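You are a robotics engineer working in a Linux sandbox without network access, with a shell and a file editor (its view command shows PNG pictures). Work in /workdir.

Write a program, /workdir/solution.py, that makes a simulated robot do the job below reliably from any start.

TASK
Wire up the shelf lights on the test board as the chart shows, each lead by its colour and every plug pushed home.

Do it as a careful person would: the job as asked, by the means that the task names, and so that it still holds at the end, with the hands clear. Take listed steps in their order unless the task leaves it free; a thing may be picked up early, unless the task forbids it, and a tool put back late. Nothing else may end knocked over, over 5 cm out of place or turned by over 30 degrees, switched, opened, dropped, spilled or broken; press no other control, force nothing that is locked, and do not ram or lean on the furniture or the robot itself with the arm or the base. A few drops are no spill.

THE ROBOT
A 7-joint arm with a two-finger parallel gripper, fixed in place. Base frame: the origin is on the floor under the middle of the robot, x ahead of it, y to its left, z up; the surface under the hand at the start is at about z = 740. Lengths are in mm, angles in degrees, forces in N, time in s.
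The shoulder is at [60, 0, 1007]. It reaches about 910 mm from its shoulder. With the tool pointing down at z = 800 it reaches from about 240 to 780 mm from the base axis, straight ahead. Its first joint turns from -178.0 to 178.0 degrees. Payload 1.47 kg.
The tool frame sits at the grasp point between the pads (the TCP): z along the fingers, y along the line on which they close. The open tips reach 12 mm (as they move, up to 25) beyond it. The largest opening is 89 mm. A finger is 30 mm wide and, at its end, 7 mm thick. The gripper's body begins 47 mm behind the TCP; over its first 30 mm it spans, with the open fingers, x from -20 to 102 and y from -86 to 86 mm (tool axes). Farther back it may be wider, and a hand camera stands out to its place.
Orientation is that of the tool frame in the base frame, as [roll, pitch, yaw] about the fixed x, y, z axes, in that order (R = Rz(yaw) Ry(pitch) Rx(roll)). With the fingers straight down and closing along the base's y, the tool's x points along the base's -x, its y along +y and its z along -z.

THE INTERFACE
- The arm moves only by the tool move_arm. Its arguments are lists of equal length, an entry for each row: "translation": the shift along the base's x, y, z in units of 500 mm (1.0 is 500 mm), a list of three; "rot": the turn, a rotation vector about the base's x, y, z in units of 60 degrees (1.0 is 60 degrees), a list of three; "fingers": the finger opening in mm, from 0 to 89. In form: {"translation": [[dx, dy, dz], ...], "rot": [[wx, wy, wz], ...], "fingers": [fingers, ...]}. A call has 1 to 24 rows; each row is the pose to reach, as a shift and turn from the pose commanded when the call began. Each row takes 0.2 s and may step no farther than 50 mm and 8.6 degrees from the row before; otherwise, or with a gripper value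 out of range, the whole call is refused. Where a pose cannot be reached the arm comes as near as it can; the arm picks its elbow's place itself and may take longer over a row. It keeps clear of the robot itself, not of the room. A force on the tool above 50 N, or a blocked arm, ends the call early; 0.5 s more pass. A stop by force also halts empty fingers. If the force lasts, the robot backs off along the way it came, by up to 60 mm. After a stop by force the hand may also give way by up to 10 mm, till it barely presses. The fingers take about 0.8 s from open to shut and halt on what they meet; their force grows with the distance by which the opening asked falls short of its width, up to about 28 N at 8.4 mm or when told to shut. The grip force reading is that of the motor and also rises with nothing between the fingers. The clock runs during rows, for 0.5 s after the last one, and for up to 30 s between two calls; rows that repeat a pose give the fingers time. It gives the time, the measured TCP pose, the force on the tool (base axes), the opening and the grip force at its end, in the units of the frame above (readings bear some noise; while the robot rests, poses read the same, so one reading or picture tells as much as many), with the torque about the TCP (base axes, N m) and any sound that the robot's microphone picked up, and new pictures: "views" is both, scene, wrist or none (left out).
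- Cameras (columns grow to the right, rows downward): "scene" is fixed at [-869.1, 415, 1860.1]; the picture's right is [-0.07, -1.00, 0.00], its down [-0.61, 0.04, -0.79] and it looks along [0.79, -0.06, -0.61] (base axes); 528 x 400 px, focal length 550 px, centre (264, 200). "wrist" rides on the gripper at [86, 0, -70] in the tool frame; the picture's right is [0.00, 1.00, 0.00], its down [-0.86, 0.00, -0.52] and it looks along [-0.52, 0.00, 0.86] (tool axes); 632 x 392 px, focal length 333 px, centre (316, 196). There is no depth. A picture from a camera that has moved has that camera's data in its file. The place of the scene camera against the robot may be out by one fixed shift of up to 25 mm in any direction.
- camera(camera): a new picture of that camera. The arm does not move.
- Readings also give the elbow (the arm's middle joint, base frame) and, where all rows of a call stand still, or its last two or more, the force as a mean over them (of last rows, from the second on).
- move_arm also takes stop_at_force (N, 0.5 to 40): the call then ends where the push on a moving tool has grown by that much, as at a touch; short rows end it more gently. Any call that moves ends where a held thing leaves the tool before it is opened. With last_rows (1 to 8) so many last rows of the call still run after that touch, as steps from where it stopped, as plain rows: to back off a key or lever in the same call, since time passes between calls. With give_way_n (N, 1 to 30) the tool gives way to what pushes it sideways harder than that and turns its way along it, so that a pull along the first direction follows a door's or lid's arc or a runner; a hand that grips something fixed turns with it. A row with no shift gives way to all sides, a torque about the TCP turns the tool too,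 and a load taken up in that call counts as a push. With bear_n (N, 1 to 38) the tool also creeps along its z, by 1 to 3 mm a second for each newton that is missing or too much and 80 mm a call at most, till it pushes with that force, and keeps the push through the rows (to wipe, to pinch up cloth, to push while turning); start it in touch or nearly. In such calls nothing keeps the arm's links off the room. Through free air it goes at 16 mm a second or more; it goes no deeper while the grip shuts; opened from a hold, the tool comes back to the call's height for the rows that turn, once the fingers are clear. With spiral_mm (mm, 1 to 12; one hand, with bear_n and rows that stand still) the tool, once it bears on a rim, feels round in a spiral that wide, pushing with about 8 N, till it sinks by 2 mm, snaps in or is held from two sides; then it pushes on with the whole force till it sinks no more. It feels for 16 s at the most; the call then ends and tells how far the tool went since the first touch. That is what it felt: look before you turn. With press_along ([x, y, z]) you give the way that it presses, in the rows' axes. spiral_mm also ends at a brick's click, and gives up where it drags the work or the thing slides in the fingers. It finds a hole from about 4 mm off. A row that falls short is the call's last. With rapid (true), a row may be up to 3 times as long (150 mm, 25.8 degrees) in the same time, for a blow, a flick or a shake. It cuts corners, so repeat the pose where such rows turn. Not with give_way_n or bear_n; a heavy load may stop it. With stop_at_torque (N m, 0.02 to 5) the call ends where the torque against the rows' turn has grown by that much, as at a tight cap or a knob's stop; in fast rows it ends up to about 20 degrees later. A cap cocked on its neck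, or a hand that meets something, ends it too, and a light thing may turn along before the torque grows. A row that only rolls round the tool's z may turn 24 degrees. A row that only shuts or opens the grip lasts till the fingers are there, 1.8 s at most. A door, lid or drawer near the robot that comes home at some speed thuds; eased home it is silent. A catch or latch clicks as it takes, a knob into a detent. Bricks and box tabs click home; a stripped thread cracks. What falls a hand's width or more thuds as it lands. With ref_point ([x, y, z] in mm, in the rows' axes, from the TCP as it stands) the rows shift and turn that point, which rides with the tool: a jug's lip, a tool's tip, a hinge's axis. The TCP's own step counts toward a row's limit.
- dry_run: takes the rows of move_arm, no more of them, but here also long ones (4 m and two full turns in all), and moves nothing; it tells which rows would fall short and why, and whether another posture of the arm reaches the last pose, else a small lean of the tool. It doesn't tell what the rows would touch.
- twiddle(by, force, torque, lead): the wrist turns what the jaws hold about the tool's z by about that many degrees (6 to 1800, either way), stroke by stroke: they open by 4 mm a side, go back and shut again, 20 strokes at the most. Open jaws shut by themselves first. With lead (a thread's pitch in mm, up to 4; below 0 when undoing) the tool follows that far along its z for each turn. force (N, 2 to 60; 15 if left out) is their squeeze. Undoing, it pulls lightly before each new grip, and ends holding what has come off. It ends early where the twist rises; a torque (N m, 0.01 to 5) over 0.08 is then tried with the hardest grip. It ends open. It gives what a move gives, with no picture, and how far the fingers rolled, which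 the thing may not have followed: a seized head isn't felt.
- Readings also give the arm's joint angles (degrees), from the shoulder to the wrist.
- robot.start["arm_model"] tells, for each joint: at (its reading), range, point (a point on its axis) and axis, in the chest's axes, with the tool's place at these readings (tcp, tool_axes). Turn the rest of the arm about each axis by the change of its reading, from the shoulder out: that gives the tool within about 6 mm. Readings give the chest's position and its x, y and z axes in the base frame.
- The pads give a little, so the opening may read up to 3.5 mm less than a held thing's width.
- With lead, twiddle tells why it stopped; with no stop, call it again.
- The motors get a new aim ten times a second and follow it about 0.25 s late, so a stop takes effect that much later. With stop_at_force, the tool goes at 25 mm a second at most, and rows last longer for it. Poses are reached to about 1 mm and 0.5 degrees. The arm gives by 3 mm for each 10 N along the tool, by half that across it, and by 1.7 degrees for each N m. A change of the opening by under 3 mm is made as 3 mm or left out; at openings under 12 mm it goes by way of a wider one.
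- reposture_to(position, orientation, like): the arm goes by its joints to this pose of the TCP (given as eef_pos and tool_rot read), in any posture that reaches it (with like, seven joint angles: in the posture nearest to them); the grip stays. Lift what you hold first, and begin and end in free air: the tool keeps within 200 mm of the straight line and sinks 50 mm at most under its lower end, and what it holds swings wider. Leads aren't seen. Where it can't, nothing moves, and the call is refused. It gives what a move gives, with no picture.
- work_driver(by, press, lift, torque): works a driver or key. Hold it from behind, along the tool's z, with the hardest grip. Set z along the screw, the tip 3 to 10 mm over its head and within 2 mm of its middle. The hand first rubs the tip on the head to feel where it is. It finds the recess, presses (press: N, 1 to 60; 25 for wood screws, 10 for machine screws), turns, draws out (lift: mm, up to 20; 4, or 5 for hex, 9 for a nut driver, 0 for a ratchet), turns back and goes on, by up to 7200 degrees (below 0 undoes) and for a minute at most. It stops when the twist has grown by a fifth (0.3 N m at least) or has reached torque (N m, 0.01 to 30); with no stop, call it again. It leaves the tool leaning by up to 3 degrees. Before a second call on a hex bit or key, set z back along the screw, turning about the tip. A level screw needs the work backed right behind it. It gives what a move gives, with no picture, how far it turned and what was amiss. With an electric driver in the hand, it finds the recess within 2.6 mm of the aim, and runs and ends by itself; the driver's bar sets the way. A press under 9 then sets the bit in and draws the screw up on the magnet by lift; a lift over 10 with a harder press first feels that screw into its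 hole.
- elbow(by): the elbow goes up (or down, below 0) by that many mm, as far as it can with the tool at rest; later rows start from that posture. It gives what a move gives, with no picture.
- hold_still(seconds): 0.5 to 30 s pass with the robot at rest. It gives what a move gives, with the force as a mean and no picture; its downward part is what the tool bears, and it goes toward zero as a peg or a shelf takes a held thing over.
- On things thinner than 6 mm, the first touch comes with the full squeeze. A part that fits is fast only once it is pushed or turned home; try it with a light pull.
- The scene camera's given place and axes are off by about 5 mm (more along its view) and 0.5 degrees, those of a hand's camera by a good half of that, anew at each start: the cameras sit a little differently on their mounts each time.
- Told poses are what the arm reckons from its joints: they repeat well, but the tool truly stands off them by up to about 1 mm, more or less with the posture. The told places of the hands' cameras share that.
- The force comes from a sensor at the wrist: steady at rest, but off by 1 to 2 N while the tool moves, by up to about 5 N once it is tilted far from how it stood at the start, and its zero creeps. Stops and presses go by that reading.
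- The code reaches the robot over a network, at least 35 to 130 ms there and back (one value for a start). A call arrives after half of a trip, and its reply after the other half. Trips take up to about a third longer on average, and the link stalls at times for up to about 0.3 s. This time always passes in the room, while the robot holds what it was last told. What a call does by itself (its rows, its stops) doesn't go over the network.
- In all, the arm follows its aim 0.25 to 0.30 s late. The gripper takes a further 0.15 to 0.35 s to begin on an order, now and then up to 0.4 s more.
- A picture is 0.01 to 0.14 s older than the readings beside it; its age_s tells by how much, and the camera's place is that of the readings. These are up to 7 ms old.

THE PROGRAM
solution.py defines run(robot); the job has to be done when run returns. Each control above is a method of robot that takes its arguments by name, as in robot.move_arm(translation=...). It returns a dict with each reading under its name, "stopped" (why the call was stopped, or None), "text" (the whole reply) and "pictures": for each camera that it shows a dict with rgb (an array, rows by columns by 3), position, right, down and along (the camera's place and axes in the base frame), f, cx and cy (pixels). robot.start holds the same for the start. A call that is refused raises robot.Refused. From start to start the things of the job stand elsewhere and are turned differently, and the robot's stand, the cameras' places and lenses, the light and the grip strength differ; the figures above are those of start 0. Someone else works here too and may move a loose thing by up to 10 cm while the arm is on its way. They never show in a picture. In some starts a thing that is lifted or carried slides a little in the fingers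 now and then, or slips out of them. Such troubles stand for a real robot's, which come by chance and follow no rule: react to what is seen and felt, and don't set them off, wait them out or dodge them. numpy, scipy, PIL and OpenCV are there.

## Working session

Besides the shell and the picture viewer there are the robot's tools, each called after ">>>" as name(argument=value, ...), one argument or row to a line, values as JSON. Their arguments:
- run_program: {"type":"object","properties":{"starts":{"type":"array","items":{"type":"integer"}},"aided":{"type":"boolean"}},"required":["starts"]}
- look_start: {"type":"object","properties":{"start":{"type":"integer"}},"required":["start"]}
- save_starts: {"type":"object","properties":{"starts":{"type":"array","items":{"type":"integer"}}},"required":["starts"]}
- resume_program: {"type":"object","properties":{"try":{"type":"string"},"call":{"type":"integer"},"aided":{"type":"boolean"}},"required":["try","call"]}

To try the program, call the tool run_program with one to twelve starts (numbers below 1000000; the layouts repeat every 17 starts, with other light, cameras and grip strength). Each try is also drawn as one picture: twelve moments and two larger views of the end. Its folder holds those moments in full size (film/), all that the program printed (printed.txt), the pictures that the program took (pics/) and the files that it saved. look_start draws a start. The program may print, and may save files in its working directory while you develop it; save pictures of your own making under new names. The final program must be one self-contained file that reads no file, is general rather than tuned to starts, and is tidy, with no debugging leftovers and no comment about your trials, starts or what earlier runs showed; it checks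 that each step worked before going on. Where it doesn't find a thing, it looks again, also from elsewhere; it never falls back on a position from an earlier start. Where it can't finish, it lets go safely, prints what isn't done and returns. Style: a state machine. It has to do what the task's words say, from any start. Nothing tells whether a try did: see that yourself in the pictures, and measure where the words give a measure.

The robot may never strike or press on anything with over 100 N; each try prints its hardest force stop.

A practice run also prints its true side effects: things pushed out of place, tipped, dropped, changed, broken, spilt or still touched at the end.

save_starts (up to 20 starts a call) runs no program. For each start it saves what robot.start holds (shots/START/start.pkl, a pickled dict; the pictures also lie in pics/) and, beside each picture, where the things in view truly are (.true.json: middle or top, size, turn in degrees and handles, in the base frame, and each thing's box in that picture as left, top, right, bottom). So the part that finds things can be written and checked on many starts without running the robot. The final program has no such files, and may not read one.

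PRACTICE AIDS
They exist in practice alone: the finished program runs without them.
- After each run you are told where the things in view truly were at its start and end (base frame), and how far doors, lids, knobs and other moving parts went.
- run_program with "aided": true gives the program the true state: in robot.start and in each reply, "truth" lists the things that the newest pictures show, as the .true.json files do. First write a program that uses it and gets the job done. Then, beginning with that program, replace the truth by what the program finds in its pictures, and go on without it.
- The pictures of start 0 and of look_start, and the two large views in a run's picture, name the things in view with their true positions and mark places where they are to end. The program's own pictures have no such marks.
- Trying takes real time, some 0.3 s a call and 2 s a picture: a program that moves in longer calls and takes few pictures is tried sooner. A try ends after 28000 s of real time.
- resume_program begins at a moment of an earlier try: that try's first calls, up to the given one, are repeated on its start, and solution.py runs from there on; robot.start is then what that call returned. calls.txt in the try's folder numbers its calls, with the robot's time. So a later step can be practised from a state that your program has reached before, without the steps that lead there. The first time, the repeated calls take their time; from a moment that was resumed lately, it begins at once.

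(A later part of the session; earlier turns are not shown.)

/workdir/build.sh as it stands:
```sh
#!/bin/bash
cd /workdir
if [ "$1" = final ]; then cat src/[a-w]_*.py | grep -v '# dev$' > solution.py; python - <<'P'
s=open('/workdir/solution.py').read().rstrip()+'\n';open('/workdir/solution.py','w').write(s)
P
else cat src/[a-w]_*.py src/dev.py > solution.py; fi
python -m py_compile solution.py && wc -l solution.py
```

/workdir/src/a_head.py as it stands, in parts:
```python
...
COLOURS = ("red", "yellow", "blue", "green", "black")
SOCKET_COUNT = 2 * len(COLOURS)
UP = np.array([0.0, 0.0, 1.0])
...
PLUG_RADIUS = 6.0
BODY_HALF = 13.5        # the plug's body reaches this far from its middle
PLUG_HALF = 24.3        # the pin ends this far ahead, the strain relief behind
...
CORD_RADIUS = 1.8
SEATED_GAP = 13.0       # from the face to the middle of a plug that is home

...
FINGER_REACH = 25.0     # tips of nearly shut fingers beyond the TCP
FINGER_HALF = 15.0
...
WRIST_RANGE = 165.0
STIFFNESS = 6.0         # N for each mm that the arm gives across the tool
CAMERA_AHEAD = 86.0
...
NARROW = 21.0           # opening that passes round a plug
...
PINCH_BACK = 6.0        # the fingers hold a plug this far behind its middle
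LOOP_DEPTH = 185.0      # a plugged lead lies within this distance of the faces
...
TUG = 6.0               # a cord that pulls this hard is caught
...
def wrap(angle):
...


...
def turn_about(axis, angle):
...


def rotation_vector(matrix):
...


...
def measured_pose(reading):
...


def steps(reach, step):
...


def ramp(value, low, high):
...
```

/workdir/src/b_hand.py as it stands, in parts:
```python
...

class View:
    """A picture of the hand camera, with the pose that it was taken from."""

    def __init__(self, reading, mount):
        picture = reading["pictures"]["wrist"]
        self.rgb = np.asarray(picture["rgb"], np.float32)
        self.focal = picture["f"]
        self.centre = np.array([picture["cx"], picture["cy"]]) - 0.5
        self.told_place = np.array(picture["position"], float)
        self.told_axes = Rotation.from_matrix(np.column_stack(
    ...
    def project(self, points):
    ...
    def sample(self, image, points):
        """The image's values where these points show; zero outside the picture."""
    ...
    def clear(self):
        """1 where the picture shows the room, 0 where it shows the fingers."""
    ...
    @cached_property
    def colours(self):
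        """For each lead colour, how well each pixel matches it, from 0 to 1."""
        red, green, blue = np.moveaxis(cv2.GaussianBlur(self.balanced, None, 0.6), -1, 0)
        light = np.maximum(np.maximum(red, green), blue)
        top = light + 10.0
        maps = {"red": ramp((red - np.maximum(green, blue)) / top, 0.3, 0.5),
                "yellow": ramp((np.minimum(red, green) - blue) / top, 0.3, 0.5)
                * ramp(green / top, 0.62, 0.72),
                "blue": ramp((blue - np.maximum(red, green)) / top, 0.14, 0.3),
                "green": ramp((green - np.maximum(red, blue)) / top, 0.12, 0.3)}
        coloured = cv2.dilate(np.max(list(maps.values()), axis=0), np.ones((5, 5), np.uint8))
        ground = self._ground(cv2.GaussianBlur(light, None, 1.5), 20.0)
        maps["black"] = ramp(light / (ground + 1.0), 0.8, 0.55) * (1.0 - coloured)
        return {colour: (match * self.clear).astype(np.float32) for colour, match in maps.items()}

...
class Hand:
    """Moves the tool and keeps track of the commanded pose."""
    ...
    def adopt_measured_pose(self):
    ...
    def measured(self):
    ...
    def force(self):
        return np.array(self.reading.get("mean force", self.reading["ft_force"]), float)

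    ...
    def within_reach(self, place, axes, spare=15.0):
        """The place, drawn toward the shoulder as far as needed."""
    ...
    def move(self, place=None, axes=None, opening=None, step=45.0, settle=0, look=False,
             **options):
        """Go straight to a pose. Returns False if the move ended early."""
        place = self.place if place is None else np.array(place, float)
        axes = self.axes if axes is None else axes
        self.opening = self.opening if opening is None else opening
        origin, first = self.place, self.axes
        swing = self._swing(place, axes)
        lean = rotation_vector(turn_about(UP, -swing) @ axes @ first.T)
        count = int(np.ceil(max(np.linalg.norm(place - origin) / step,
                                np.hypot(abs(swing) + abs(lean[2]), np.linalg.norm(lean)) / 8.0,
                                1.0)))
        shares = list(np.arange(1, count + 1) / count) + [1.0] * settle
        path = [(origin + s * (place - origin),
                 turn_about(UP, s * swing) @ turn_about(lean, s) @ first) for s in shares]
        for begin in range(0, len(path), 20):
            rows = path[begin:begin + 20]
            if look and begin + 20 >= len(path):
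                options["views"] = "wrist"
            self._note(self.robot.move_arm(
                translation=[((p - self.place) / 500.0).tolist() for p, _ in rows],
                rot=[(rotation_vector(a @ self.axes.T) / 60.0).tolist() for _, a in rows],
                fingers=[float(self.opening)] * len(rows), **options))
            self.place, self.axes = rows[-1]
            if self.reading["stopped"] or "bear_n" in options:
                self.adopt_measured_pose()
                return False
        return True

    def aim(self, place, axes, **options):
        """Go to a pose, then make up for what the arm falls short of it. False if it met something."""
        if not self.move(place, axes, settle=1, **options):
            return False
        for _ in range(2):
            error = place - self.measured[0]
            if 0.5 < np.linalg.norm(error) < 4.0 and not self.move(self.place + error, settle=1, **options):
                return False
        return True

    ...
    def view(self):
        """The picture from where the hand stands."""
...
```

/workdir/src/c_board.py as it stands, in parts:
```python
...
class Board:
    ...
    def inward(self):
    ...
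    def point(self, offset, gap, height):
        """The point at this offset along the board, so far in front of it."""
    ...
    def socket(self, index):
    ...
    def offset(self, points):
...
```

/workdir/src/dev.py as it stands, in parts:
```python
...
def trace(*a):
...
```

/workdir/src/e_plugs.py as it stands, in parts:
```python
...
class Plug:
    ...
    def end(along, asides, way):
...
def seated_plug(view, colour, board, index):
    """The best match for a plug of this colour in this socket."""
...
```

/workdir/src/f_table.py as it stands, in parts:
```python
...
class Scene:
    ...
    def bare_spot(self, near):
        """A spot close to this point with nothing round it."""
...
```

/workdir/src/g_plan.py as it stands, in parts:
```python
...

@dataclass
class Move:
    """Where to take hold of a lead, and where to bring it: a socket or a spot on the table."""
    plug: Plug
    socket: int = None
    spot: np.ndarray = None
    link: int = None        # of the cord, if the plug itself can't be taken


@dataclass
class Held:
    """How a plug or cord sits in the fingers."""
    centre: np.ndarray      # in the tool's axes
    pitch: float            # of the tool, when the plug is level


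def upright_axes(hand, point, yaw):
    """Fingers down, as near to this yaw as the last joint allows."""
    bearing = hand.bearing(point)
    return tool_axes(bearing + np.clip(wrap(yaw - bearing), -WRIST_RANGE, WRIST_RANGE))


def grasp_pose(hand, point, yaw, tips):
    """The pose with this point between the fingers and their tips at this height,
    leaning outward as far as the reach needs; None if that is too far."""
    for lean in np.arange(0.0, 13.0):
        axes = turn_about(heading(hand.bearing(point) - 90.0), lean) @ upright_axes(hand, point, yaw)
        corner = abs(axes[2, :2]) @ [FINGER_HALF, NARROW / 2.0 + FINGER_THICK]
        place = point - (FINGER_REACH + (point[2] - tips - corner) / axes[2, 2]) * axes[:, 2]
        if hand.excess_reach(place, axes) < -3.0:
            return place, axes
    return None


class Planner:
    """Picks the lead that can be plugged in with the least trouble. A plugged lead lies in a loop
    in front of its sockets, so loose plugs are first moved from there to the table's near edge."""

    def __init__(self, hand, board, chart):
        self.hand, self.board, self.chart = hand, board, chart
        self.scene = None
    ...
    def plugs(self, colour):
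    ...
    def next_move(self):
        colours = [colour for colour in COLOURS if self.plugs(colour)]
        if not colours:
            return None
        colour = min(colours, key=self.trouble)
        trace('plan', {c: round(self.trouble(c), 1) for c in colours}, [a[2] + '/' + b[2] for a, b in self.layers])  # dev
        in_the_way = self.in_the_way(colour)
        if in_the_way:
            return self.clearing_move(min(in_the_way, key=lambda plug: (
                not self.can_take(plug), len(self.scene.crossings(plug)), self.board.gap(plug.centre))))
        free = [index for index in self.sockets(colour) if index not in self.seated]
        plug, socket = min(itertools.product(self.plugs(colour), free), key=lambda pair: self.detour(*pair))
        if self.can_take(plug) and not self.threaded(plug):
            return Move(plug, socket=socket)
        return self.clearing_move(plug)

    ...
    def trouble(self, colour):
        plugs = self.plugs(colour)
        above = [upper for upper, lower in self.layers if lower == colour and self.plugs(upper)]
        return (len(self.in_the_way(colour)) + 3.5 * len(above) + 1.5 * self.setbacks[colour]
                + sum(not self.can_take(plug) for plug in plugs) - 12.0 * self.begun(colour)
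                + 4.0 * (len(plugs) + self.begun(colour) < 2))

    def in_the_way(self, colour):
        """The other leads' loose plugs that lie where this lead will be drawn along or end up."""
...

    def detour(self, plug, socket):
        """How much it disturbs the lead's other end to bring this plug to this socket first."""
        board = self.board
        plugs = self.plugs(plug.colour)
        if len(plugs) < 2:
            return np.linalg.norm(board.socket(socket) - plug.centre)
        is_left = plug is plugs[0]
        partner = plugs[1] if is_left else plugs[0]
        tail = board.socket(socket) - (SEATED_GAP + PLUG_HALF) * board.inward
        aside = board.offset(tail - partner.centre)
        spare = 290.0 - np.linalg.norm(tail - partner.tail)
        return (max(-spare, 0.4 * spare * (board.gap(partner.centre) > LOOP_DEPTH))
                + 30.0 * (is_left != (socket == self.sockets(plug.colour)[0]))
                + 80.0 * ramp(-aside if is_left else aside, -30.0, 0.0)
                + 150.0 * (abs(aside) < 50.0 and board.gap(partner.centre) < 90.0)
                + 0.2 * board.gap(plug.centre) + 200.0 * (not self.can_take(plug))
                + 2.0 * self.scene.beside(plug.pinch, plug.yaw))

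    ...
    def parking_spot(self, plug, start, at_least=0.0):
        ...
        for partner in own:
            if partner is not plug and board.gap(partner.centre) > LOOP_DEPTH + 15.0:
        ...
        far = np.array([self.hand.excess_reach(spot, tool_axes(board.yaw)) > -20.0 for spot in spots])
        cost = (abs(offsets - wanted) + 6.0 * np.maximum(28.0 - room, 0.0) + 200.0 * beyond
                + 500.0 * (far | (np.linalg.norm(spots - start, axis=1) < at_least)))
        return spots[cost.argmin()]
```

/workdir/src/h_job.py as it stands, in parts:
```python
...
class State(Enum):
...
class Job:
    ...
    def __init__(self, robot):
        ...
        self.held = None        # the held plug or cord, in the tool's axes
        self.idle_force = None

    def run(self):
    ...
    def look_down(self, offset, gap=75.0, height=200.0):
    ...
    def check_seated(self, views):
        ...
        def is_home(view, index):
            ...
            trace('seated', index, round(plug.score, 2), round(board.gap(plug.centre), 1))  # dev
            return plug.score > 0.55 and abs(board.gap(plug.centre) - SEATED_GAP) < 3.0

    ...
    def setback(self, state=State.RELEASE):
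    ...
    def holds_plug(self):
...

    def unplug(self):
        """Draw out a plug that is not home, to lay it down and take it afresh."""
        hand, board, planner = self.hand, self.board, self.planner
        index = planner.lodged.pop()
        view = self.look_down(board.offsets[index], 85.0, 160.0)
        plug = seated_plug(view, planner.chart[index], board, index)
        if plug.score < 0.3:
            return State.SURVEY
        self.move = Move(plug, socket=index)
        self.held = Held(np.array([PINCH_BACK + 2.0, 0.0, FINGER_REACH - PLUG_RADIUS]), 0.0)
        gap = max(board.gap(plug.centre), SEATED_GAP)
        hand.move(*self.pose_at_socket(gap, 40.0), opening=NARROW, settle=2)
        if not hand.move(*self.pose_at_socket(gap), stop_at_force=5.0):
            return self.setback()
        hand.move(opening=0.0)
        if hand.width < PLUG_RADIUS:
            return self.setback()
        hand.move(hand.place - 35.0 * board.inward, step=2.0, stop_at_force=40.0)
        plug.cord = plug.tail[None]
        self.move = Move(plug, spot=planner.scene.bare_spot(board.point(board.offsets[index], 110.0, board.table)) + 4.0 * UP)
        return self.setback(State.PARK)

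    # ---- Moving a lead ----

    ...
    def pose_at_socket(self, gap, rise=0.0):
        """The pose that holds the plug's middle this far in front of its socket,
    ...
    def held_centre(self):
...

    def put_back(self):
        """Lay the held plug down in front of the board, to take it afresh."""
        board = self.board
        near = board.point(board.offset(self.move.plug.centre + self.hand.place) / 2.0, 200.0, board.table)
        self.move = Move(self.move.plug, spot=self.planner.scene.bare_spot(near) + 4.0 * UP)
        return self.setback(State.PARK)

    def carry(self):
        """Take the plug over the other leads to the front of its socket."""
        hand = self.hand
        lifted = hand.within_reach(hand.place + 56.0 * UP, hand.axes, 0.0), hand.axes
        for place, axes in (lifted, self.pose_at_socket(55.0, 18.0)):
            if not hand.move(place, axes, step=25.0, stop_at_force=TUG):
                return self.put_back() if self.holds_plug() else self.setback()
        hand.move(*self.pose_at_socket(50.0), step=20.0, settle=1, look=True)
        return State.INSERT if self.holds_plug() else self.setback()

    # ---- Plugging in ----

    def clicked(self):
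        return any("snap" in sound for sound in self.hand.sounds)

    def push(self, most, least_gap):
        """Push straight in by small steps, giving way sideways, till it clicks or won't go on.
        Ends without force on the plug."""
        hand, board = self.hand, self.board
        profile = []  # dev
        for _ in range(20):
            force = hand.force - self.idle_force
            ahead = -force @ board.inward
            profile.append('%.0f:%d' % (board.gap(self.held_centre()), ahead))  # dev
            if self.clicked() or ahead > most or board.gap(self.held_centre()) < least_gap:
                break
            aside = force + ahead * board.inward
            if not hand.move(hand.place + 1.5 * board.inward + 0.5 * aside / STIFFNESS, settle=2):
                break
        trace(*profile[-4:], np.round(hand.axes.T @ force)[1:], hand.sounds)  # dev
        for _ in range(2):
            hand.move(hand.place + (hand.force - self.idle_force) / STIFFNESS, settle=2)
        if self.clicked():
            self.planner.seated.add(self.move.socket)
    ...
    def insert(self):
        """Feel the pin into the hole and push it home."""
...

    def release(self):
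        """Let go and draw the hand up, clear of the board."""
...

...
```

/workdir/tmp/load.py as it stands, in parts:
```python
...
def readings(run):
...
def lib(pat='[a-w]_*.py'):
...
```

View /workdir/tmp/a.png

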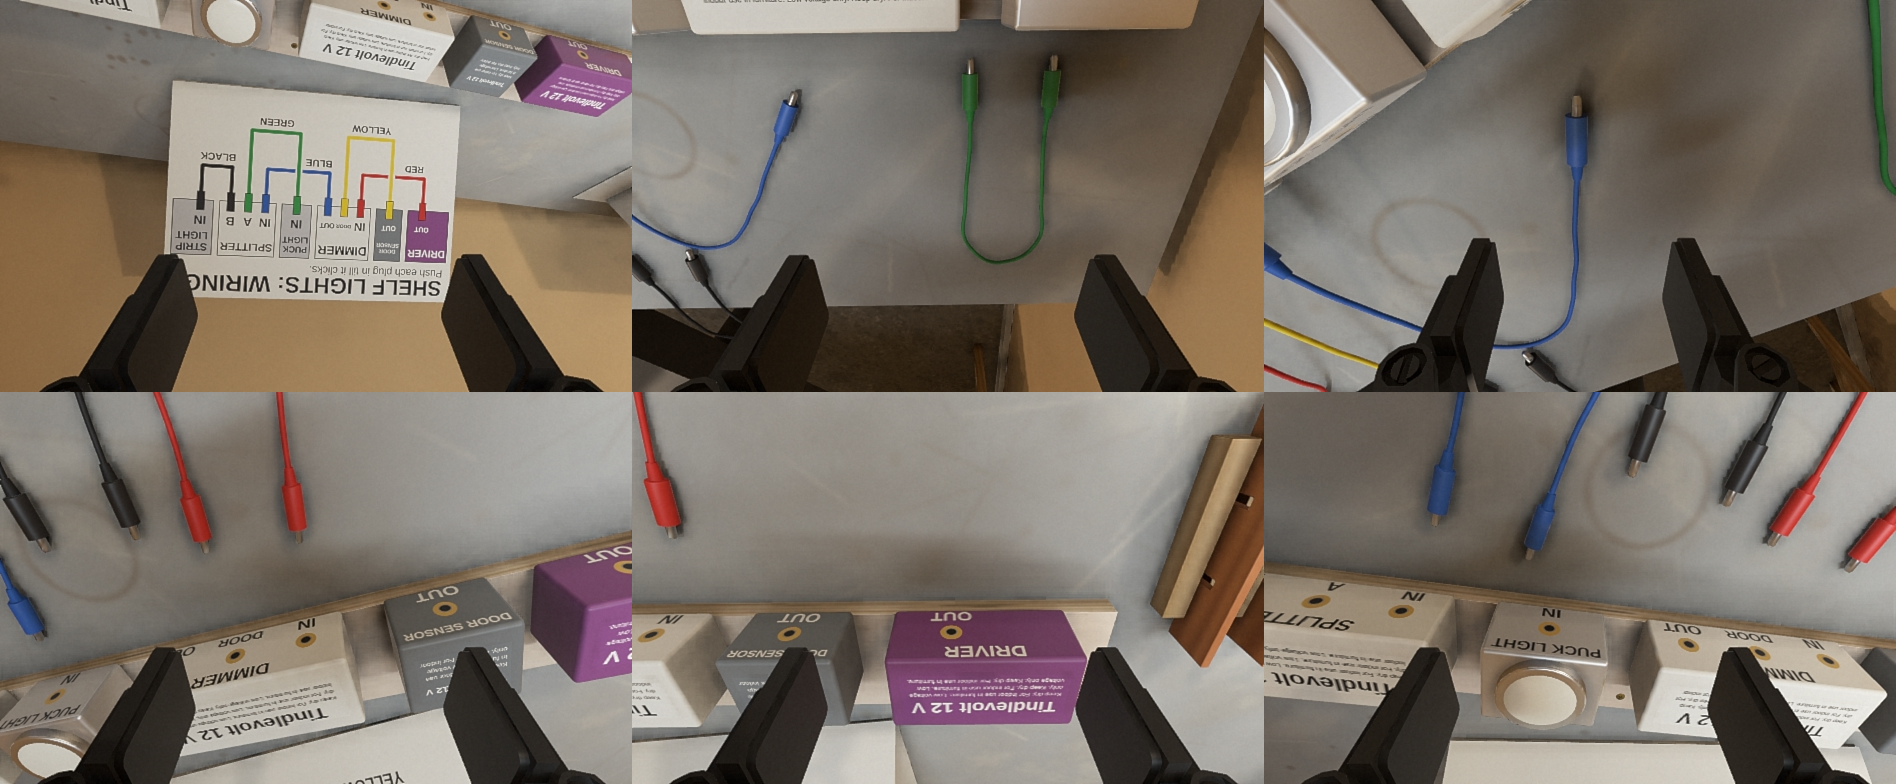

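```bash
cd /workdir && cat > tmp/h1.py <<'E'
import sys;sys.path.insert(0,'/workdir/tmp')
from load import *
S=lib()
def data(runs):
    for run in runs:
        try: b,m=pickle.load(open(f'/workdir/runs/{run}/board.pkl','rb'))
        except Exception: continue
        for n,r in readings(run):
            if not 11<r['width']<14: continue
            p,a=S.measured_pose(r)
            T=[t for t in r.get('truth',[]) if t['name'].endswith('plug')]
            if not T: continue
            t=min(T,key=lambda t:np.linalg.norm(np.array(t['centre'])-p-19*a[:,2]));d=a.T@(np.array(t['centre'])-p)
            if np.linalg.norm(d-[6,0,21])>12: continue
            tilt=t['tilt']-90+np.degrees(np.arcsin(a[2,0]))
            yield run,n,S.View(r,m),t['name'].split()[0],d,tilt,p[2]
def rows(v):
    img=cv2.GaussianBlur(np.sqrt(v.balanced).astype(np.float32),None,0.6);s=np.arange(-9,9.01,.1);out=[]
    for x,ys,rad,sg in((13.5,(-4.6,-4,4,4.6),6,1),(13.5,(-1.2,0,1.2),2.75,-1),(-13.5,(-5,-4.4,4.4,5),6,-1)):
        P=np.array([[[6+x+q,y,20.7+sg*np.sqrt(rad**2-y*y)] for y in ys] for q in s])
        f=lambda o:v.sample(img,v.tcp+(P+[o,0,0])@v.tool.T)
        c=np.linalg.norm(f(.6)-f(-.6),axis=-1).mean(-1);out.append((s[c.argmax()],c.max()))
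    return np.array(out)
if __name__=='__main__':
    D=list(data(sorted(os.path.basename(p) for p in glob.glob('/workdir/runs/00[789]_*'))))
    pickle.dump([(r,n,c,d,t,z) for r,n,v,c,d,t,z in D],open('/tmp/h1.pkl','wb'))
    print(len(D),np.unique(np.round([d[5] for d in D]),return_counts=True))
    for run,n,v,c,d,t,z in D:
        if run[:3]=='009' and (z>790 ) and run[-2:] in('10','t7'):
            R=rows(v);print(run[9:],n,c[:3],d[[0,2]].round(1),round(t),'|',R[:,0].round(1),R[:,1].round(1))
E
python tmp/h1.py
```

```text
200 (array([-17., -16.,  -6.,  -5.,  -2.,  -1.,  -0.,   1.,   2.,   3.,   6.,
         8.,  10.,  13.]), array([  1,   1,   1,   2,   6,   3, 170,   5,   5,   1,   2,   1,   1,
         1]))
10 54 gre [ 8.5 20.9] 0 | [1.9 1.9 1.1] [3.3 2.7 5.2]
10 87 gre [ 7.8 23.9] 0 | [3.5 3.9 4.3] [3.5 3.  4.3]
10 153 yel [ 6.2 21. ] 0 | [ 0.3  6.2 -0. ] [2.5 2.5 4.2]
10 298 blu [ 6.5 20.6] 0 | [0.5 0.4 0.2] [3.8 3.2 5.2]
10 326 blu [ 9.6 22.6] 6 | [3.9 3.5 6.4] [3.1 2.6 6.2]
10 375 blu [ 6.6 20.6] 0 | [0.8 0.9 0.2] [3.8 3.  5.5]
10 401 bla [ 5.9 19.9] 0 | [-0.6 -0.7 -1.1] [4.1 3.8 5.7]
10 450 bla [ 6.4 19.7] -16 | [-0.   2.4 -4.7] [4.3 6.4 5.1]
10 513 bla [ 8.  22.6] -5 | [3.4 4.6 2.2] [3.8 6.4 4.2]
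10 571 bla [ 4.3 22.8] -2 | [-0.8 -0.2 -0.6] [3.9 4.9 4.7]
10 611 yel [ 8.5 20.5] 0 | [1.7 7.7 1.7] [4.1 2.5 6.6]
7 72 red [ 7.3 21.2] 0 | [1.3 1.4 0.4] [4.3 3.5 5.1]
7 155 blu [ 7.1 20.5] 0 | [ 0.6  1.  -0.3] [3.5 3.  5.1]
7 188 blu [ 6.  20.6] 2 | [ 0.3  0.5 -0.3] [4.4 4.2 5.4]
7 219 gre [ 6.5 21. ] 0 | [1.  0.8 0.2] [3.8 3.8 5. ]
7 249 gre [ 3.  25.8] 10 | [0.5 2.3 0.4] [3.  4.3 4.5]
7 339 bla [ 4.4 20.8] 0 | [-1.2 -1.2 -2. ] [5.6 4.5 6.2]
7 401 bla [ 6.5 20.8] 0 | [ 1.3  1.1 -0. ] [5.  4.8 5.5]
7 442 yel [ 5.4 20.6] 0 | [-0.1  0.1 -0.3] [3.9 2.3 4.4]
7 476 yel [ 7.6 23.8] 0 | [2.8 8.4 3.4] [3.3 2.6 5.5]
```

```bash
cd /workdir && cat > tmp/h2.py <<'E'
import sys;sys.path.insert(0,'/workdir/tmp')
from h1 import *
D=list(data(sorted(os.path.basename(p) for p in glob.glob('/workdir/runs/00[789]_*'))))
def rows2(v,c,z0):
    img=cv2.GaussianBlur(np.sqrt(v.balanced).astype(np.float32),None,0.6);s=np.arange(-9,9.01,.1);out=[]
    for x,ys,rad,sg in((13.5,(-4.8,-4.2,4.2,4.8),6,1),(-13.5,(-5,-4.4,4.4,5),6,-1)):
        P=np.array([[[6+x+q,y,z0+sg*np.sqrt(rad**2-y*y)] for y in ys] for q in s])
        f=lambda o:v.sample(img,v.tcp+(P+[o,0,0])@v.tool.T)
        k=np.linalg.norm(f(.6)-f(-.6),axis=-1).mean(-1);out.append((s[k.argmax()],k.max()))
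    return np.array(out)
A=[]
for run,n,v,c,d,t,z in D:
    R=rows2(v,c,d[2]);A.append((c,z>790,t,d[0]-6,d[2],R[0,0],R[1,0],R[0,1],R[1,1],run,n))
for lifted in(0,1):
  for c in S.COLOURS:
    B=np.array([a[2:9] for a in A if a[0]==c and a[1]==lifted and abs(a[2])<1.5]);L=B[:,4]-B[:,3]
    print(lifted,c,len(B),'len',np.median(L).round(2),np.percentile(L,[0,10,90,100]).round(1),'x',np.percentile(B[:,3]-B[:,1],[0,50,100]).round(1),'contrast',B[:,5].min().round(1),B[:,6].min().round(1))
for a in A:
    if abs(a[2])>=1.5: print(a[9][2:],a[10],a[0][:3],int(a[1]),round(a[2]),round(a[6]-a[5],1),end=' | ')
E
python tmp/h2.py
```

```text
0 red 20 len -0.85 [-8.8 -1.8 -0.1  5.7] x [-6.7 -0.1  7.9] contrast 1.3 2.2
0 yellow 23 len -0.9 [-2.3 -1.2 -0.3  0.7] x [-1.3 -0.2  0.9] contrast 1.7 1.2
0 blue 16 len -0.7 [-1.4 -1.  -0.   6.2] x [-7.4 -0.3  0.8] contrast 0.2 1.0
0 green 16 len -0.75 [-4.5 -2.5 -0.4 -0.3] x [-1.3  0.3  4. ] contrast 1.0 1.9
0 black 30 len -0.8 [-3.1 -1.9 -0.3  6.1] x [-7.5 -0.   2.1] contrast 1.2 1.5
1 red 14 len -0.7 [-1.4 -1.1 -0.3 -0.1] x [-0.8 -0.1  0.6] contrast 3.6 5.0
1 yellow 17 len -0.6 [-1.8 -1.4  0.2  0.3] x [-1.4 -0.1  1. ] contrast 2.1 2.4
1 blue 14 len -0.7 [-1.7 -1.1 -0.2 -0.2] x [-0.5  0.1  0.7] contrast 3.1 4.8
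1 green 15 len -0.8 [-6.4 -1.8 -0.3 -0.2] x [-1.2 -0.2  1.2] contrast 2.8 2.6
1 black 13 len -0.7 [-1.9 -1.4 -0.3  0. ] x [-1.1  0.2  0.9] contrast 2.8 3.8
7_start0 170 bla 1 2 -0.6 | 7_start0 191 blu 1 13 3.5 | 7_start10 224 blu 0 -2 -1.0 | 7_start10 227 blu 1 -2 -0.8 | 7_start8 42 red 1 2 -0.1 | 7_start8 236 bla 1 2 -0.4 | 7_start8 254 yel 0 -2 -1.3 | 8_start10 390 bla 0 -5 -9.9 | 9_start0 402 gre 1 2 -1.1 | 9_start0 504 bla 1 3 -0.1 | 9_start10 323 blu 0 6 -9.3 | 9_start10 326 blu 1 6 1.7 | 9_start10 447 bla 0 -17 -4.4 | 9_start10 450 bla 1 -16 -4.1 | 9_start10 510 bla 0 -6 -1.6 | 9_start10 513 bla 1 -5 -2.1 | 9_start10 568 bla 0 -2 5.7 | 9_start10 571 bla 1 -2 -0.7 | 9_start7 188 blu 1 2 -0.7 | 9_start7 246 gre 0 8 -2.6 | 9_start7 249 gre 1 10 -2.3 | 9_start8 47 yel 0 -2 -0.5 | 
```

```bash
cd /workdir && python - <<'E'
import re
def sub(f,a,b,n=1):
    s=open(f).read();assert s.count(a)>=1,(f,a);open(f,'w').write(s.replace(a,b,n))
A,Bh,P,G,J='src/a_head.py','src/b_hand.py','src/e_plugs.py','src/g_plan.py','src/h_job.py'
sub(A,"STIFFNESS = 6.0         # N for each mm that the arm gives across the tool","STIFFNESS = 3.5         # N for each mm that the arm gives, at most")
sub(A,"SEATED_GAP = 13.0       # from the face to the middle of a plug that is home","SEATED_GAP = 13.5       # from the face to the middle of a plug that is home\nENTERED_GAP = 21.0      # the same, once the pin is surely in the hole")
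sub(Bh,'''        return np.array(self.reading.get("mean force", self.reading["ft_force"]), float)''','''        return np.array(self.reading["ft_force"], float)''')
sub(Bh,'''            if self.reading["stopped"] or "bear_n" in options:
                self.adopt_measured_pose()
                return False
        return True
''','''            if self.reading["stopped"] or self._astray():
                self.adopt_measured_pose()
            if self.reading["stopped"]:
                return False
        return True

    def _astray(self):
        """Whether the tool rests, with no load, somewhere else than it was sent."""
        place, axes = self.measured
        return np.linalg.norm(self.force) < 3.0 and (
            np.linalg.norm(place - self.place) > 3.0
            or np.linalg.norm(rotation_vector(axes @ self.axes.T)) > 0.8)
''')
sub(Bh,'''            if 0.5 < np.linalg.norm(error) < 4.0 and not self.move(self.place + error, settle=1, **options):
                return False''','''            if np.linalg.norm(error) > 0.5 and not self.move(self.place + error, axes, settle=1, **options):
                return False''')
sub(Bh,'''    def colours(self):
        """For each lead colour, how well each pixel matches it, from 0 to 1."""
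        red, green, blue = np.moveaxis(cv2.GaussianBlur(self.balanced, None, 0.6), -1, 0)
        light = np.maximum(np.maximum(red, green), blue)
        top = light + 10.0
        maps = {"red": ramp((red - np.maximum(green, blue)) / top, 0.3, 0.5),
                "yellow": ramp((np.minimum(red, green) - blue) / top, 0.3, 0.5)
                * ramp(green / top, 0.62, 0.72),
                "blue": ramp((blue - np.maximum(red, green)) / top, 0.14, 0.3),
                "green": ramp((green - np.maximum(red, blue)) / top, 0.12, 0.3)}
''','''    def colours(self):
        """For each lead colour, how well each pixel matches it, from 0 to 1."""
        smooth = cv2.GaussianBlur(self.balanced, None, 0.6)
        maps, light = bright_colours(smooth), smooth.max(axis=-1)
''')
sub(Bh,'''class View:
''','''def bright_colours(rgb):
    """For each lead colour but black, how well these pixels match it, from 0 to 1."""
    red, green, blue = np.moveaxis(rgb, -1, 0)
    top = rgb.max(axis=-1) + 10.0
    return {"red": ramp((red - np.maximum(green, blue)) / top, 0.3, 0.5),
            "yellow": ramp((np.minimum(red, green) - blue) / top, 0.3, 0.5) * ramp(green / top, 0.62, 0.72),
            "blue": ramp((blue - np.maximum(red, green)) / top, 0.14, 0.3),
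            "green": ramp((green - np.maximum(red, blue)) / top, 0.12, 0.3)}


class View:
''')
sub(G,'''@dataclass
class Held:
    """How a plug or cord sits in the fingers."""
    centre: np.ndarray      # in the tool's axes
    pitch: float            # of the tool, when the plug is level


''','')
s=open(P).read()
s=s.rstrip('\n')+'''


@dataclass
class Held:
    """How a plug or cord sits in the fingers."""
    centre: np.ndarray      # in the tool's axes
    pitch: float            # of the tool, when the plug is level

    def points(self, view, along, aside, below):
        """Where these points of the plug are when this view is taken."""
        local = np.stack(np.broadcast_arrays(along, aside, below), axis=-1)
        return view.tcp + (self.centre + local @ turn_about([0, 1, 0], self.pitch)) @ view.tool.T

    def ends(self, view, shift=0.0):
        """Points on the outline of the body's front end and of its rear end."""
        aside = np.array([-4.9, -4.3, 4.3, 4.9])
        rim = np.sqrt(PLUG_RADIUS ** 2 - aside ** 2)
        return np.array([self.points(view, shift + BODY_HALF, aside, rim),
                         self.points(view, shift - BODY_HALF - 0.7, aside, -rim)])


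def held_colour(view, held):
    """The colour of the plug in the fingers."""
    body = view.sample(view.balanced, held.points(view, steps(4.0, 2.0)[:, None] + 4.0, steps(3.0, 1.5), -5.0))
    matches = {colour: match.mean() for colour, match in bright_colours(body).items()}
    return max(matches, key=matches.get) if max(matches.values()) > 0.3 else "black"


def held_pose(view, held):
    """How the plug really sits in the fingers: one that lay on a cord is tilted, and it may have slid."""
    image = cv2.GaussianBlur(np.sqrt(view.balanced).astype(np.float32), None, 0.6)
    shifts = steps(8.0, 0.1)
    values = view.sample(image, np.array([held.ends(view, shift) for shift in shifts]))
    contrast = np.linalg.norm(values[12:] - values[:-12], axis=-1).mean(axis=-1)
    front, rear = shifts[6 + contrast.argmax(axis=0)]
    trace('held %.1f %.1f' % (front, rear - front))  # dev
    if abs(front) < 2.2 and abs(rear - front) < 0.9:
        return held
    seen = view.project(np.array([held.ends(view, front)[0], held.ends(view, rear)[1]]))

    def changed(change):
        return Held(held.centre + [change[0], 0.0, change[1]], held.pitch + change[2])

    def misfit(change):
        rows = (view.project(changed(change).ends(view)) - seen)[..., 1].mean(axis=-1)
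        return np.r_[rows / 0.5, change / [2.0, 1.5, 6.0]]

    return changed(least_squares(misfit, np.zeros(3)).x)


'''
open(P,'w').write(s)
E
cat > tmp/h3.py <<'E'
import sys;sys.path.insert(0,'/workdir/tmp')
from h1 import *
S.trace=lambda *a:None
D=[d for d in data(sorted(os.path.basename(p) for p in glob.glob('/workdir/runs/00[789]_*')))]
last={};bad=0;k=0
for run,n,v,c,d,t,z in D:
    if z<790: last[run]=(v.tcp[2]-746.3,np.degrees(np.arcsin(v.tool[2,0])));continue
    h=S.Held(np.array([6.,0,last[run][0]]),0.);k+=1
    if S.held_colour(v,h)!=c: print('COLOUR',run,n,c,S.held_colour(v,h))
    g=S.held_pose(v,h)
    if g is not h or abs(t)>2.5 or abs(d[2]-h.centre[2])>1.3: print(run[2:],n,c[:3],'prior z %.1f'%h.centre[2],'true',d[[0,2]].round(1),round(t),'est',g.centre[[0,2]].round(1),round(g.pitch),'kept' if g is h else '')
print(k)
E
python tmp/h3.py
```

```text
7_start0 63 gre prior z 20.1 true [ 3.5 20.5] 0 est [ 4.2 19.3] 0 
7_start0 84 gre prior z 25.3 true [ 5.7 25.4] 0 est [ 6.2 25. ] 4 
COLOUR 007_start0 128 yellow black
7_start0 128 yel prior z 20.0 true [ 4.  20.1] 0 est [ 5.3 19.4] 3 
7_start0 149 bla prior z 19.9 true [ 2.7 19.7] 1 est [ 4.2 19. ] 0 
7_start0 191 blu prior z 20.0 true [ 4.3 21.9] 13 est [ 6.  20.6] -13 
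COLOUR 007_start10 66 yellow black
7_start10 66 yel prior z 20.4 true [ 5.3 20.3] 0 est [ 4.5 19.7] -1 
7_start10 109 bla prior z 19.9 true [ 2.8 20.3] 0 est [ 3.4 18.8] -4 
7_start10 130 bla prior z 20.0 true [ 4.6 20.3] 0 est [ 4.3 19.4] -4 
7_start10 152 gre prior z 20.2 true [ 4.7 20.3] 0 est [ 5.5 17.4] 15 
COLOUR 007_start10 174 yellow red
7_start10 174 yel prior z 20.2 true [ 6.1 20.1] 0 est [ 5.9 19.9] 3 
7_start8 42 red prior z 20.0 true [ 4.4 19.5] 2 est [ 4.3 19.4] -3 
7_start8 63 red prior z 20.1 true [ 4.1 20.1] 0 est [ 4.1 19.3] -1 
COLOUR 007_start8 173 yellow black
COLOUR 007_start8 236 black green
7_start8 236 bla prior z 20.5 true [ 3.9 20.2] 2 est [ 4.1 19.7] -2 
COLOUR 007_start8 257 yellow black
COLOUR 008_start0 116 yellow black
COLOUR 008_start0 143 yellow black
8_start0 289 gre prior z 19.6 true [ 6.3 19.6] 0 est [ 7.1 19.7] 4 
8_start0 345 bla prior z 20.6 true [ 5.3 20.5] 0 est [ 5.5 20. ] 4 
8_start10 72 gre prior z 23.2 true [10. 23.] 0 est [ 8.4 24.3] -1 
COLOUR 008_start10 135 yellow black
COLOUR 008_start10 163 yellow black
COLOUR 009_start0 126 yellow black
COLOUR 009_start0 179 yellow black
9_start0 402 gre prior z 23.5 true [ 2.5 24. ] 2 est [ 3.5 22.4] -2 
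9_start0 504 bla prior z 23.7 true [ 4.9 24.2] 3 est [ 5.7 23.8] -3 
9_start10 54 gre prior z 19.9 true [ 8.5 20.9] 0 est [ 7.8 20.8] 0 
COLOUR 009_start10 153 yellow black
9_start10 326 blu prior z 23.9 true [ 9.6 22.6] 6 est [ 7.7 25. ] -5 
9_start10 450 bla prior z 23.3 true [ 6.4 19.7] -16 est [ 4.9 20.7] 14 
9_start10 513 bla prior z 23.8 true [ 8.  22.6] -5 est [ 7.1 23.5] 7 
9_start10 571 bla prior z 23.3 true [ 4.3 22.8] -2 est [ 4.  22.3] -1 
COLOUR 009_start10 611 yellow black
9_start7 249 gre prior z 24.4 true [ 3.  25.8] 10 est [ 4.6 23.5] 3 
COLOUR 009_start7 442 yellow black
COLOUR 009_start7 476 yellow black
COLOUR 009_start8 132 yellow black
COLOUR 009_start8 165 yellow black
9_start8 165 yel prior z 23.2 true [ 7.6 22.8] 0 est [ 7.5 24. ] -3 
86
```

```bash
cd /workdir && cat > tmp/h4.py <<'E'
import sys;sys.path.insert(0,'/workdir/tmp')
from h1 import *
import colorsys
D=[d for d in data(sorted(os.path.basename(p) for p in glob.glob('/workdir/runs/00[789]_*')))]
out={}
for run,n,v,c,d,t,z in D:
    if z<790: continue
    h=S.Held(np.array([6.,0,d[2]]),0.)
    b=np.median(v.sample(v.balanced,h.points(v,S.steps(3.,1.5)[:,None]+7,S.steps(3.,1.5),-5.)).reshape(-1,3),0)
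    out.setdefault(c,[]).append((S.wrap(colorsys.rgb_to_hsv(*b)[0]*360),np.ptp(b)/(b.max()+10),b.max()))
for c,a in out.items(): print(c,np.min(a,0).round(2),np.max(a,0).round(2))
E
python tmp/h4.py
```

```text
red [ 3.32  0.78 51.78] [ 6.14  0.81 76.2 ]
green [106.58   0.51  26.03] [113.29   0.56  46.22]
yellow [32.33  0.83 59.98] [40.35  0.87 99.33]
black [18.71  0.1   7.59] [52.47  0.3  16.44]
blue [-146.25    0.39   27.59] [-139.95    0.53   45.75]
```

```bash
cd /workdir && python - <<'E'
import re
def sub(f,a,b,n=1):
    s=open(f).read();assert s.count(a)>=1,(f,a);open(f,'w').write(s.replace(a,b,n))
def between(f,a,b,new):
    s=open(f).read();i=s.index(a);j=s.index(b,i);open(f,'w').write(s[:i]+new+s[j:])
A,Bh,P,G,J='src/a_head.py','src/b_hand.py','src/e_plugs.py','src/g_plan.py','src/h_job.py'
# undo the split of bright_colours
between(Bh,'def bright_colours','class View:','')
sub(Bh,'''        smooth = cv2.GaussianBlur(self.balanced, None, 0.6)
        maps, light = bright_colours(smooth), smooth.max(axis=-1)
''','''        red, green, blue = np.moveaxis(cv2.GaussianBlur(self.balanced, None, 0.6), -1, 0)
        light = np.maximum(np.maximum(red, green), blue)
        top = light + 10.0
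        maps = {"red": ramp((red - np.maximum(green, blue)) / top, 0.3, 0.5),
                "yellow": ramp((np.minimum(red, green) - blue) / top, 0.3, 0.5)
                * ramp(green / top, 0.62, 0.72),
                "blue": ramp((blue - np.maximum(red, green)) / top, 0.14, 0.3),
                "green": ramp((green - np.maximum(red, blue)) / top, 0.12, 0.3)}
''')
sub(A,'''SOCKET_COUNT =''','''SHADED_COLOURS = ((0.85, 0.15, 0.1), (0.9, 0.55, 0.05), (0.3, 0.5, 0.8), (0.3, 0.8, 0.25), (0.55, 0.5, 0.45))
SOCKET_COUNT =''')
between(P,'def held_colour','def held_pose','''def held_colour(view, held):
    """The colour of the plug in the fingers."""
    body = view.sample(view.balanced, held.points(view, steps(3.0, 1.5)[:, None] + 7.0, steps(3.0, 1.5), -5.0))
    shade = np.median(body, axis=(0, 1))
    return COLOURS[np.linalg.norm(shade / (shade.max() + 10.0) - SHADED_COLOURS, axis=1).argmin()]


''')
sub(P,"if abs(front) < 2.2 and abs(rear - front) < 0.9:","if abs(front) < 2.5 and abs(rear - front) < 1.2:")
sub(P,'''        return Held(held.centre + [change[0], 0.0, change[1]], held.pitch + change[2])
''','''        ahead, down, tilt = change
        raised = BODY_HALF * abs(np.sin(np.radians(tilt)))
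        return Held(held.centre + [ahead, 0.0, down - raised], held.pitch + tilt)
''')
sub(P,"np.r_[rows / 0.5, change / [2.0, 1.5, 6.0]]","np.r_[rows / 0.7, change / [2.0, 1.0, 5.0]]")
sub(P,"least_squares(misfit, np.zeros(3)).x","least_squares(misfit, [0.0, 0.0, 2.0 * (front - rear)]).x")

# ---- planner
sub(G,'''        in_the_way = self.in_the_way(colour)
        if in_the_way:''','''        in_the_way = [plug for plug in self.in_the_way(colour) if not self.hemmed_in(plug.colour)]
        if in_the_way:''')
sub(G,'''        return (len(self.in_the_way(colour)) + 3.5 * len(above) + 1.5 * self.setbacks[colour]
''','''        return (sum(1.0 + 3.0 * self.hemmed_in(plug.colour) for plug in self.in_the_way(colour))
                + 3.5 * len(above) + 1.5 * max(self.setbacks[colour] - 1, 0)
''')
sub(G,'''    def detour(self''','''    def hemmed_in(self, colour):
        """Whether this lead, if drawn toward the table's edge, might push another one's plug over it."""
        board = self.board
        lead = np.vstack([plug.outline for plug in self.plugs(colour)])
        return any(np.any((abs(board.offset(lead - other.centre)) < 20.0) & (board.gap(lead) < board.gap(other.centre)))
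                   for other in self.scene.plugs if other.colour != colour and board.gap(other.centre) > LOOP_DEPTH + 10.0)

    def detour(self''')
sub(G,"abs(offsets - wanted) + 6.0 * np.maximum(28.0 - room, 0.0) + 200.0 * beyond","abs(offsets - wanted) + 6.0 * np.maximum(28.0 - room, 0.0) + 200.0 * beyond + 400.0 * (room < 12.0)")

# ---- job
sub(J,'''        self.idle_force = None
''','''        self.idle_force = None  # what the wrist reads with the plug free in front of its socket
        self.misses = Counter()  # pushes without a click, by socket
''')
between(J,'    def unplug(self):','    # ---- Moving a lead','''    def unplug(self):
        """Draw out a plug that is not home, to lay it down and take it afresh."""
        hand, board, planner = self.hand, self.board, self.planner
        index = planner.lodged.pop()
        view = self.look_down(board.offsets[index], 85.0, 160.0)
        plug = seated_plug(view, planner.chart[index], board, index)
        trace('UNPLUG?', round(plug.score, 2), round(board.gap(plug.centre), 1))  # dev
        if plug.score < 0.3:
            return State.SURVEY
        self.move = Move(plug, socket=index)
        self.held = Held(np.array([PINCH_BACK + 2.0, 0.0, FINGER_REACH - PLUG_RADIUS - 3.0]), 0.0)
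        gap = max(board.gap(plug.centre), SEATED_GAP)
        hand.move(*self.pose_at_socket(gap, 45.0), opening=NARROW + 4.0, settle=2)
        if not hand.aim(*self.pose_at_socket(gap), stop_at_force=8.0):
            planner.lodged.add(index)
            return self.setback()
        hand.move(opening=0.0)
        if hand.width < PLUG_RADIUS:
            return self.setback()
        return self.withdraw()

''')
between(J,'    def put_back(self):','    def release(self):','''    def put_back(self):
        """Lay the held plug down in front of the board, to take it afresh."""
        board = self.board
        near = board.point(board.offset(self.move.plug.centre + self.hand.place) / 2.0, 130.0, board.table)
        self.move = Move(self.move.plug, spot=self.planner.scene.bare_spot(near) + 4.0 * UP)
        return self.setback(State.PARK)

    def withdraw(self):
        """Pull the held plug out of its socket and put it back."""
        hand = self.hand
        hand.move(hand.place - 40.0 * self.board.inward, step=2.0, stop_at_force=40.0)
        if hand.width < PLUG_RADIUS:
            self.planner.lodged.add(self.move.socket)
            return self.setback()
        return self.put_back()

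    def carry(self):
        """Take the plug over the other leads to the front of its socket, and see how it sits in the fingers."""
        hand = self.hand
        lifted = hand.within_reach(hand.place + 56.0 * UP, hand.axes, 0.0), hand.axes
        for place, axes in (lifted, self.pose_at_socket(55.0, 18.0)):
            if not hand.move(place, axes, step=25.0, stop_at_force=TUG):
                return self.put_back() if self.holds_plug() else self.setback()
        hand.move(*self.pose_at_socket(50.0), step=20.0, settle=1, look=True)
        if not self.holds_plug():
            return self.setback()
        view = hand.view()
        held = held_pose(view, self.held)
        if held is not self.held: trace('HELD', held.centre.round(1), round(held.pitch, 1))  # dev
        if held_colour(view, held) != self.move.plug.colour:
            trace('COLOUR!')  # dev
            return self.put_back()
        if abs(held.pitch - self.held.pitch) > 9.0 and self.planner.setbacks[self.move.plug.colour] < 3:
            self.held.centre = held.centre
            return self.put_back()
        self.held = held
        return State.INSERT

    # ---- Plugging in ----

    def clicked(self):
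        return any("snap" in sound for sound in self.hand.sounds)

    def depth_left(self):
        """How far the held plug still is from home."""
        return self.board.gap(self.held_centre()) - SEATED_GAP

    def load(self):
        """The push on the plug, and the force across it."""
        force = self.hand.force - self.idle_force
        ahead = -force @ self.board.inward
        return ahead, force + ahead * self.board.inward

    def nudge(self, ahead):
        """Go this far toward the socket, giving way sideways and keeping the plug level as the arm bends."""
        hand = self.hand
        turn = self.pose_at_socket(0.0)[1] @ hand.measured[1].T
        pin = hand.place + hand.axes @ self.held.centre + PLUG_HALF * self.board.inward
        shift = ahead * self.board.inward + 0.8 * self.load()[1] / STIFFNESS
        return hand.move(pin + turn @ (hand.place - pin) + shift, turn @ hand.axes, settle=1)

    def push(self, most, done):
        """Push in by small steps, till done() or with this force."""
        profile = []  # dev
        for _ in range(25):
            if done() or self.load()[0] > most or not self.nudge(1.5):
                break
            profile.append('%.0f:%.0f%s' % (self.depth_left() + SEATED_GAP, self.load()[0], '*' * self.clicked()))  # dev
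        if profile: trace(*profile[-4:], '|')  # dev

    def ease_off(self):
        for _ in range(5):
            if self.load()[0] > 2.0:
                self.nudge(-1.4 * self.load()[0] / STIFFNESS)

    def push_home(self, most):
        """Push till the plug clicks and sits firmly, or till it slides in the fingers."""
        self.push(most, lambda: self.clicked() or self.depth_left() < -2.0)
        if self.clicked():
            self.push(16.0, lambda: self.depth_left() < -3.0)
            self.planner.seated.add(self.move.socket)
        self.ease_off()
        trace('mouth', np.round(self.hand.axes.T @ (self.held_centre() - self.board.socket(self.move.socket)), 1)[1:], self.hand.sounds)  # dev
        return self.clicked()

    def insert(self):
        """Feel the pin into the hole and push it home."""
        hand, board = self.hand, self.board
        hand.aim(*self.pose_at_socket(PLUG_HALF + 2.5), step=15.0)
        self.idle_force = hand.force
        hand.sounds.clear()

        def entered():
            return self.depth_left() < ENTERED_GAP - SEATED_GAP

        self.push(8.0, entered)
        if not entered():
            trace('SPIRAL')  # dev
            self.ease_off()
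            hand.move(settle=2, bear_n=9.0, spiral_mm=4.0, press_along=board.inward.tolist())
        if not self.holds_plug():
            self.planner.lodged.add(self.move.socket)
            return self.setback()
        if entered() and self.push_home(26.0):
            return State.RELEASE
        self.misses[self.move.socket] += entered()
        return State.SHOVE if entered() and sum(self.misses.values()) > 1 else self.withdraw()

    def shove(self):
        """A tight plug slides in the fingers, so take it by its strain relief and push on its body."""
        hand = self.hand
        hand.move(opening=NARROW - 4.0)
        self.held = Held(np.array([BODY_HALF + FINGER_HALF, 0.0, FINGER_REACH - 10.0]), 0.0)
        hand.aim(*self.pose_at_socket(ENTERED_GAP + 2.0), step=10.0)
        hand.move(opening=0.0)
        trace('SHOVE w', hand.width)  # dev
        if 1.0 < hand.width < 9.0 and self.push_home(40.0):
            return State.RELEASE
        self.planner.lodged.add(self.move.socket)
        return self.setback()

''')
sub(J,"abs(board.gap(plug.centre) - SEATED_GAP) < 3.0","abs(board.gap(plug.centre) - SEATED_GAP) < 3.2")
E
./build.sh dev && python tmp/h3.py | cut -c1-110
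```

```text
1544 solution.py
7_start0 63 gre prior z 20.1 true [ 3.5 20.5] 0 est [ 3.8 19.7] 0 
7_start0 149 bla prior z 19.9 true [ 2.7 19.7] 1 est [ 3.9 19.3] 1 
7_start0 191 blu prior z 20.0 true [ 4.3 21.9] 13 est [ 8.3 17.9] -14 
7_start10 109 bla prior z 19.9 true [ 2.8 20.3] 0 est [ 3.7 18.4] -4 
7_start10 130 bla prior z 20.0 true [ 4.6 20.3] 0 est [ 4.7 18.9] -4 
7_start10 152 gre prior z 20.2 true [ 4.7 20.3] 0 est [ 6.2 16.6] 13 
7_start8 63 red prior z 20.1 true [ 4.1 20.1] 0 est [ 3.7 19.7] 0 
7_start8 236 bla prior z 20.5 true [ 3.9 20.2] 2 est [ 4.2 19.7] -2 
8_start0 345 bla prior z 20.6 true [ 5.3 20.5] 0 est [ 5.8 19.7] 3 
8_start10 72 gre prior z 23.2 true [10. 23.] 0 est [ 8.7 23.9] -1 
9_start0 402 gre prior z 23.5 true [ 2.5 24. ] 2 est [ 3.5 22.5] -2 
9_start0 504 bla prior z 23.7 true [ 4.9 24.2] 3 est [ 6.  23.7] 0 kept
9_start10 326 blu prior z 23.9 true [ 9.6 22.6] 6 est [ 8.7 23.7] -5 
9_start10 450 bla prior z 23.3 true [ 6.4 19.7] -16 est [ 5.6 19.9] 12 
9_start10 513 bla prior z 23.8 true [ 8.  22.6] -5 est [ 7.8 22.6] 5 
9_start10 571 bla prior z 23.3 true [ 4.3 22.8] -2 est [ 3.6 22.8] 0 
9_start7 249 gre prior z 24.4 true [ 3.  25.8] 10 est [ 6.  24.4] 0 kept
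86
```

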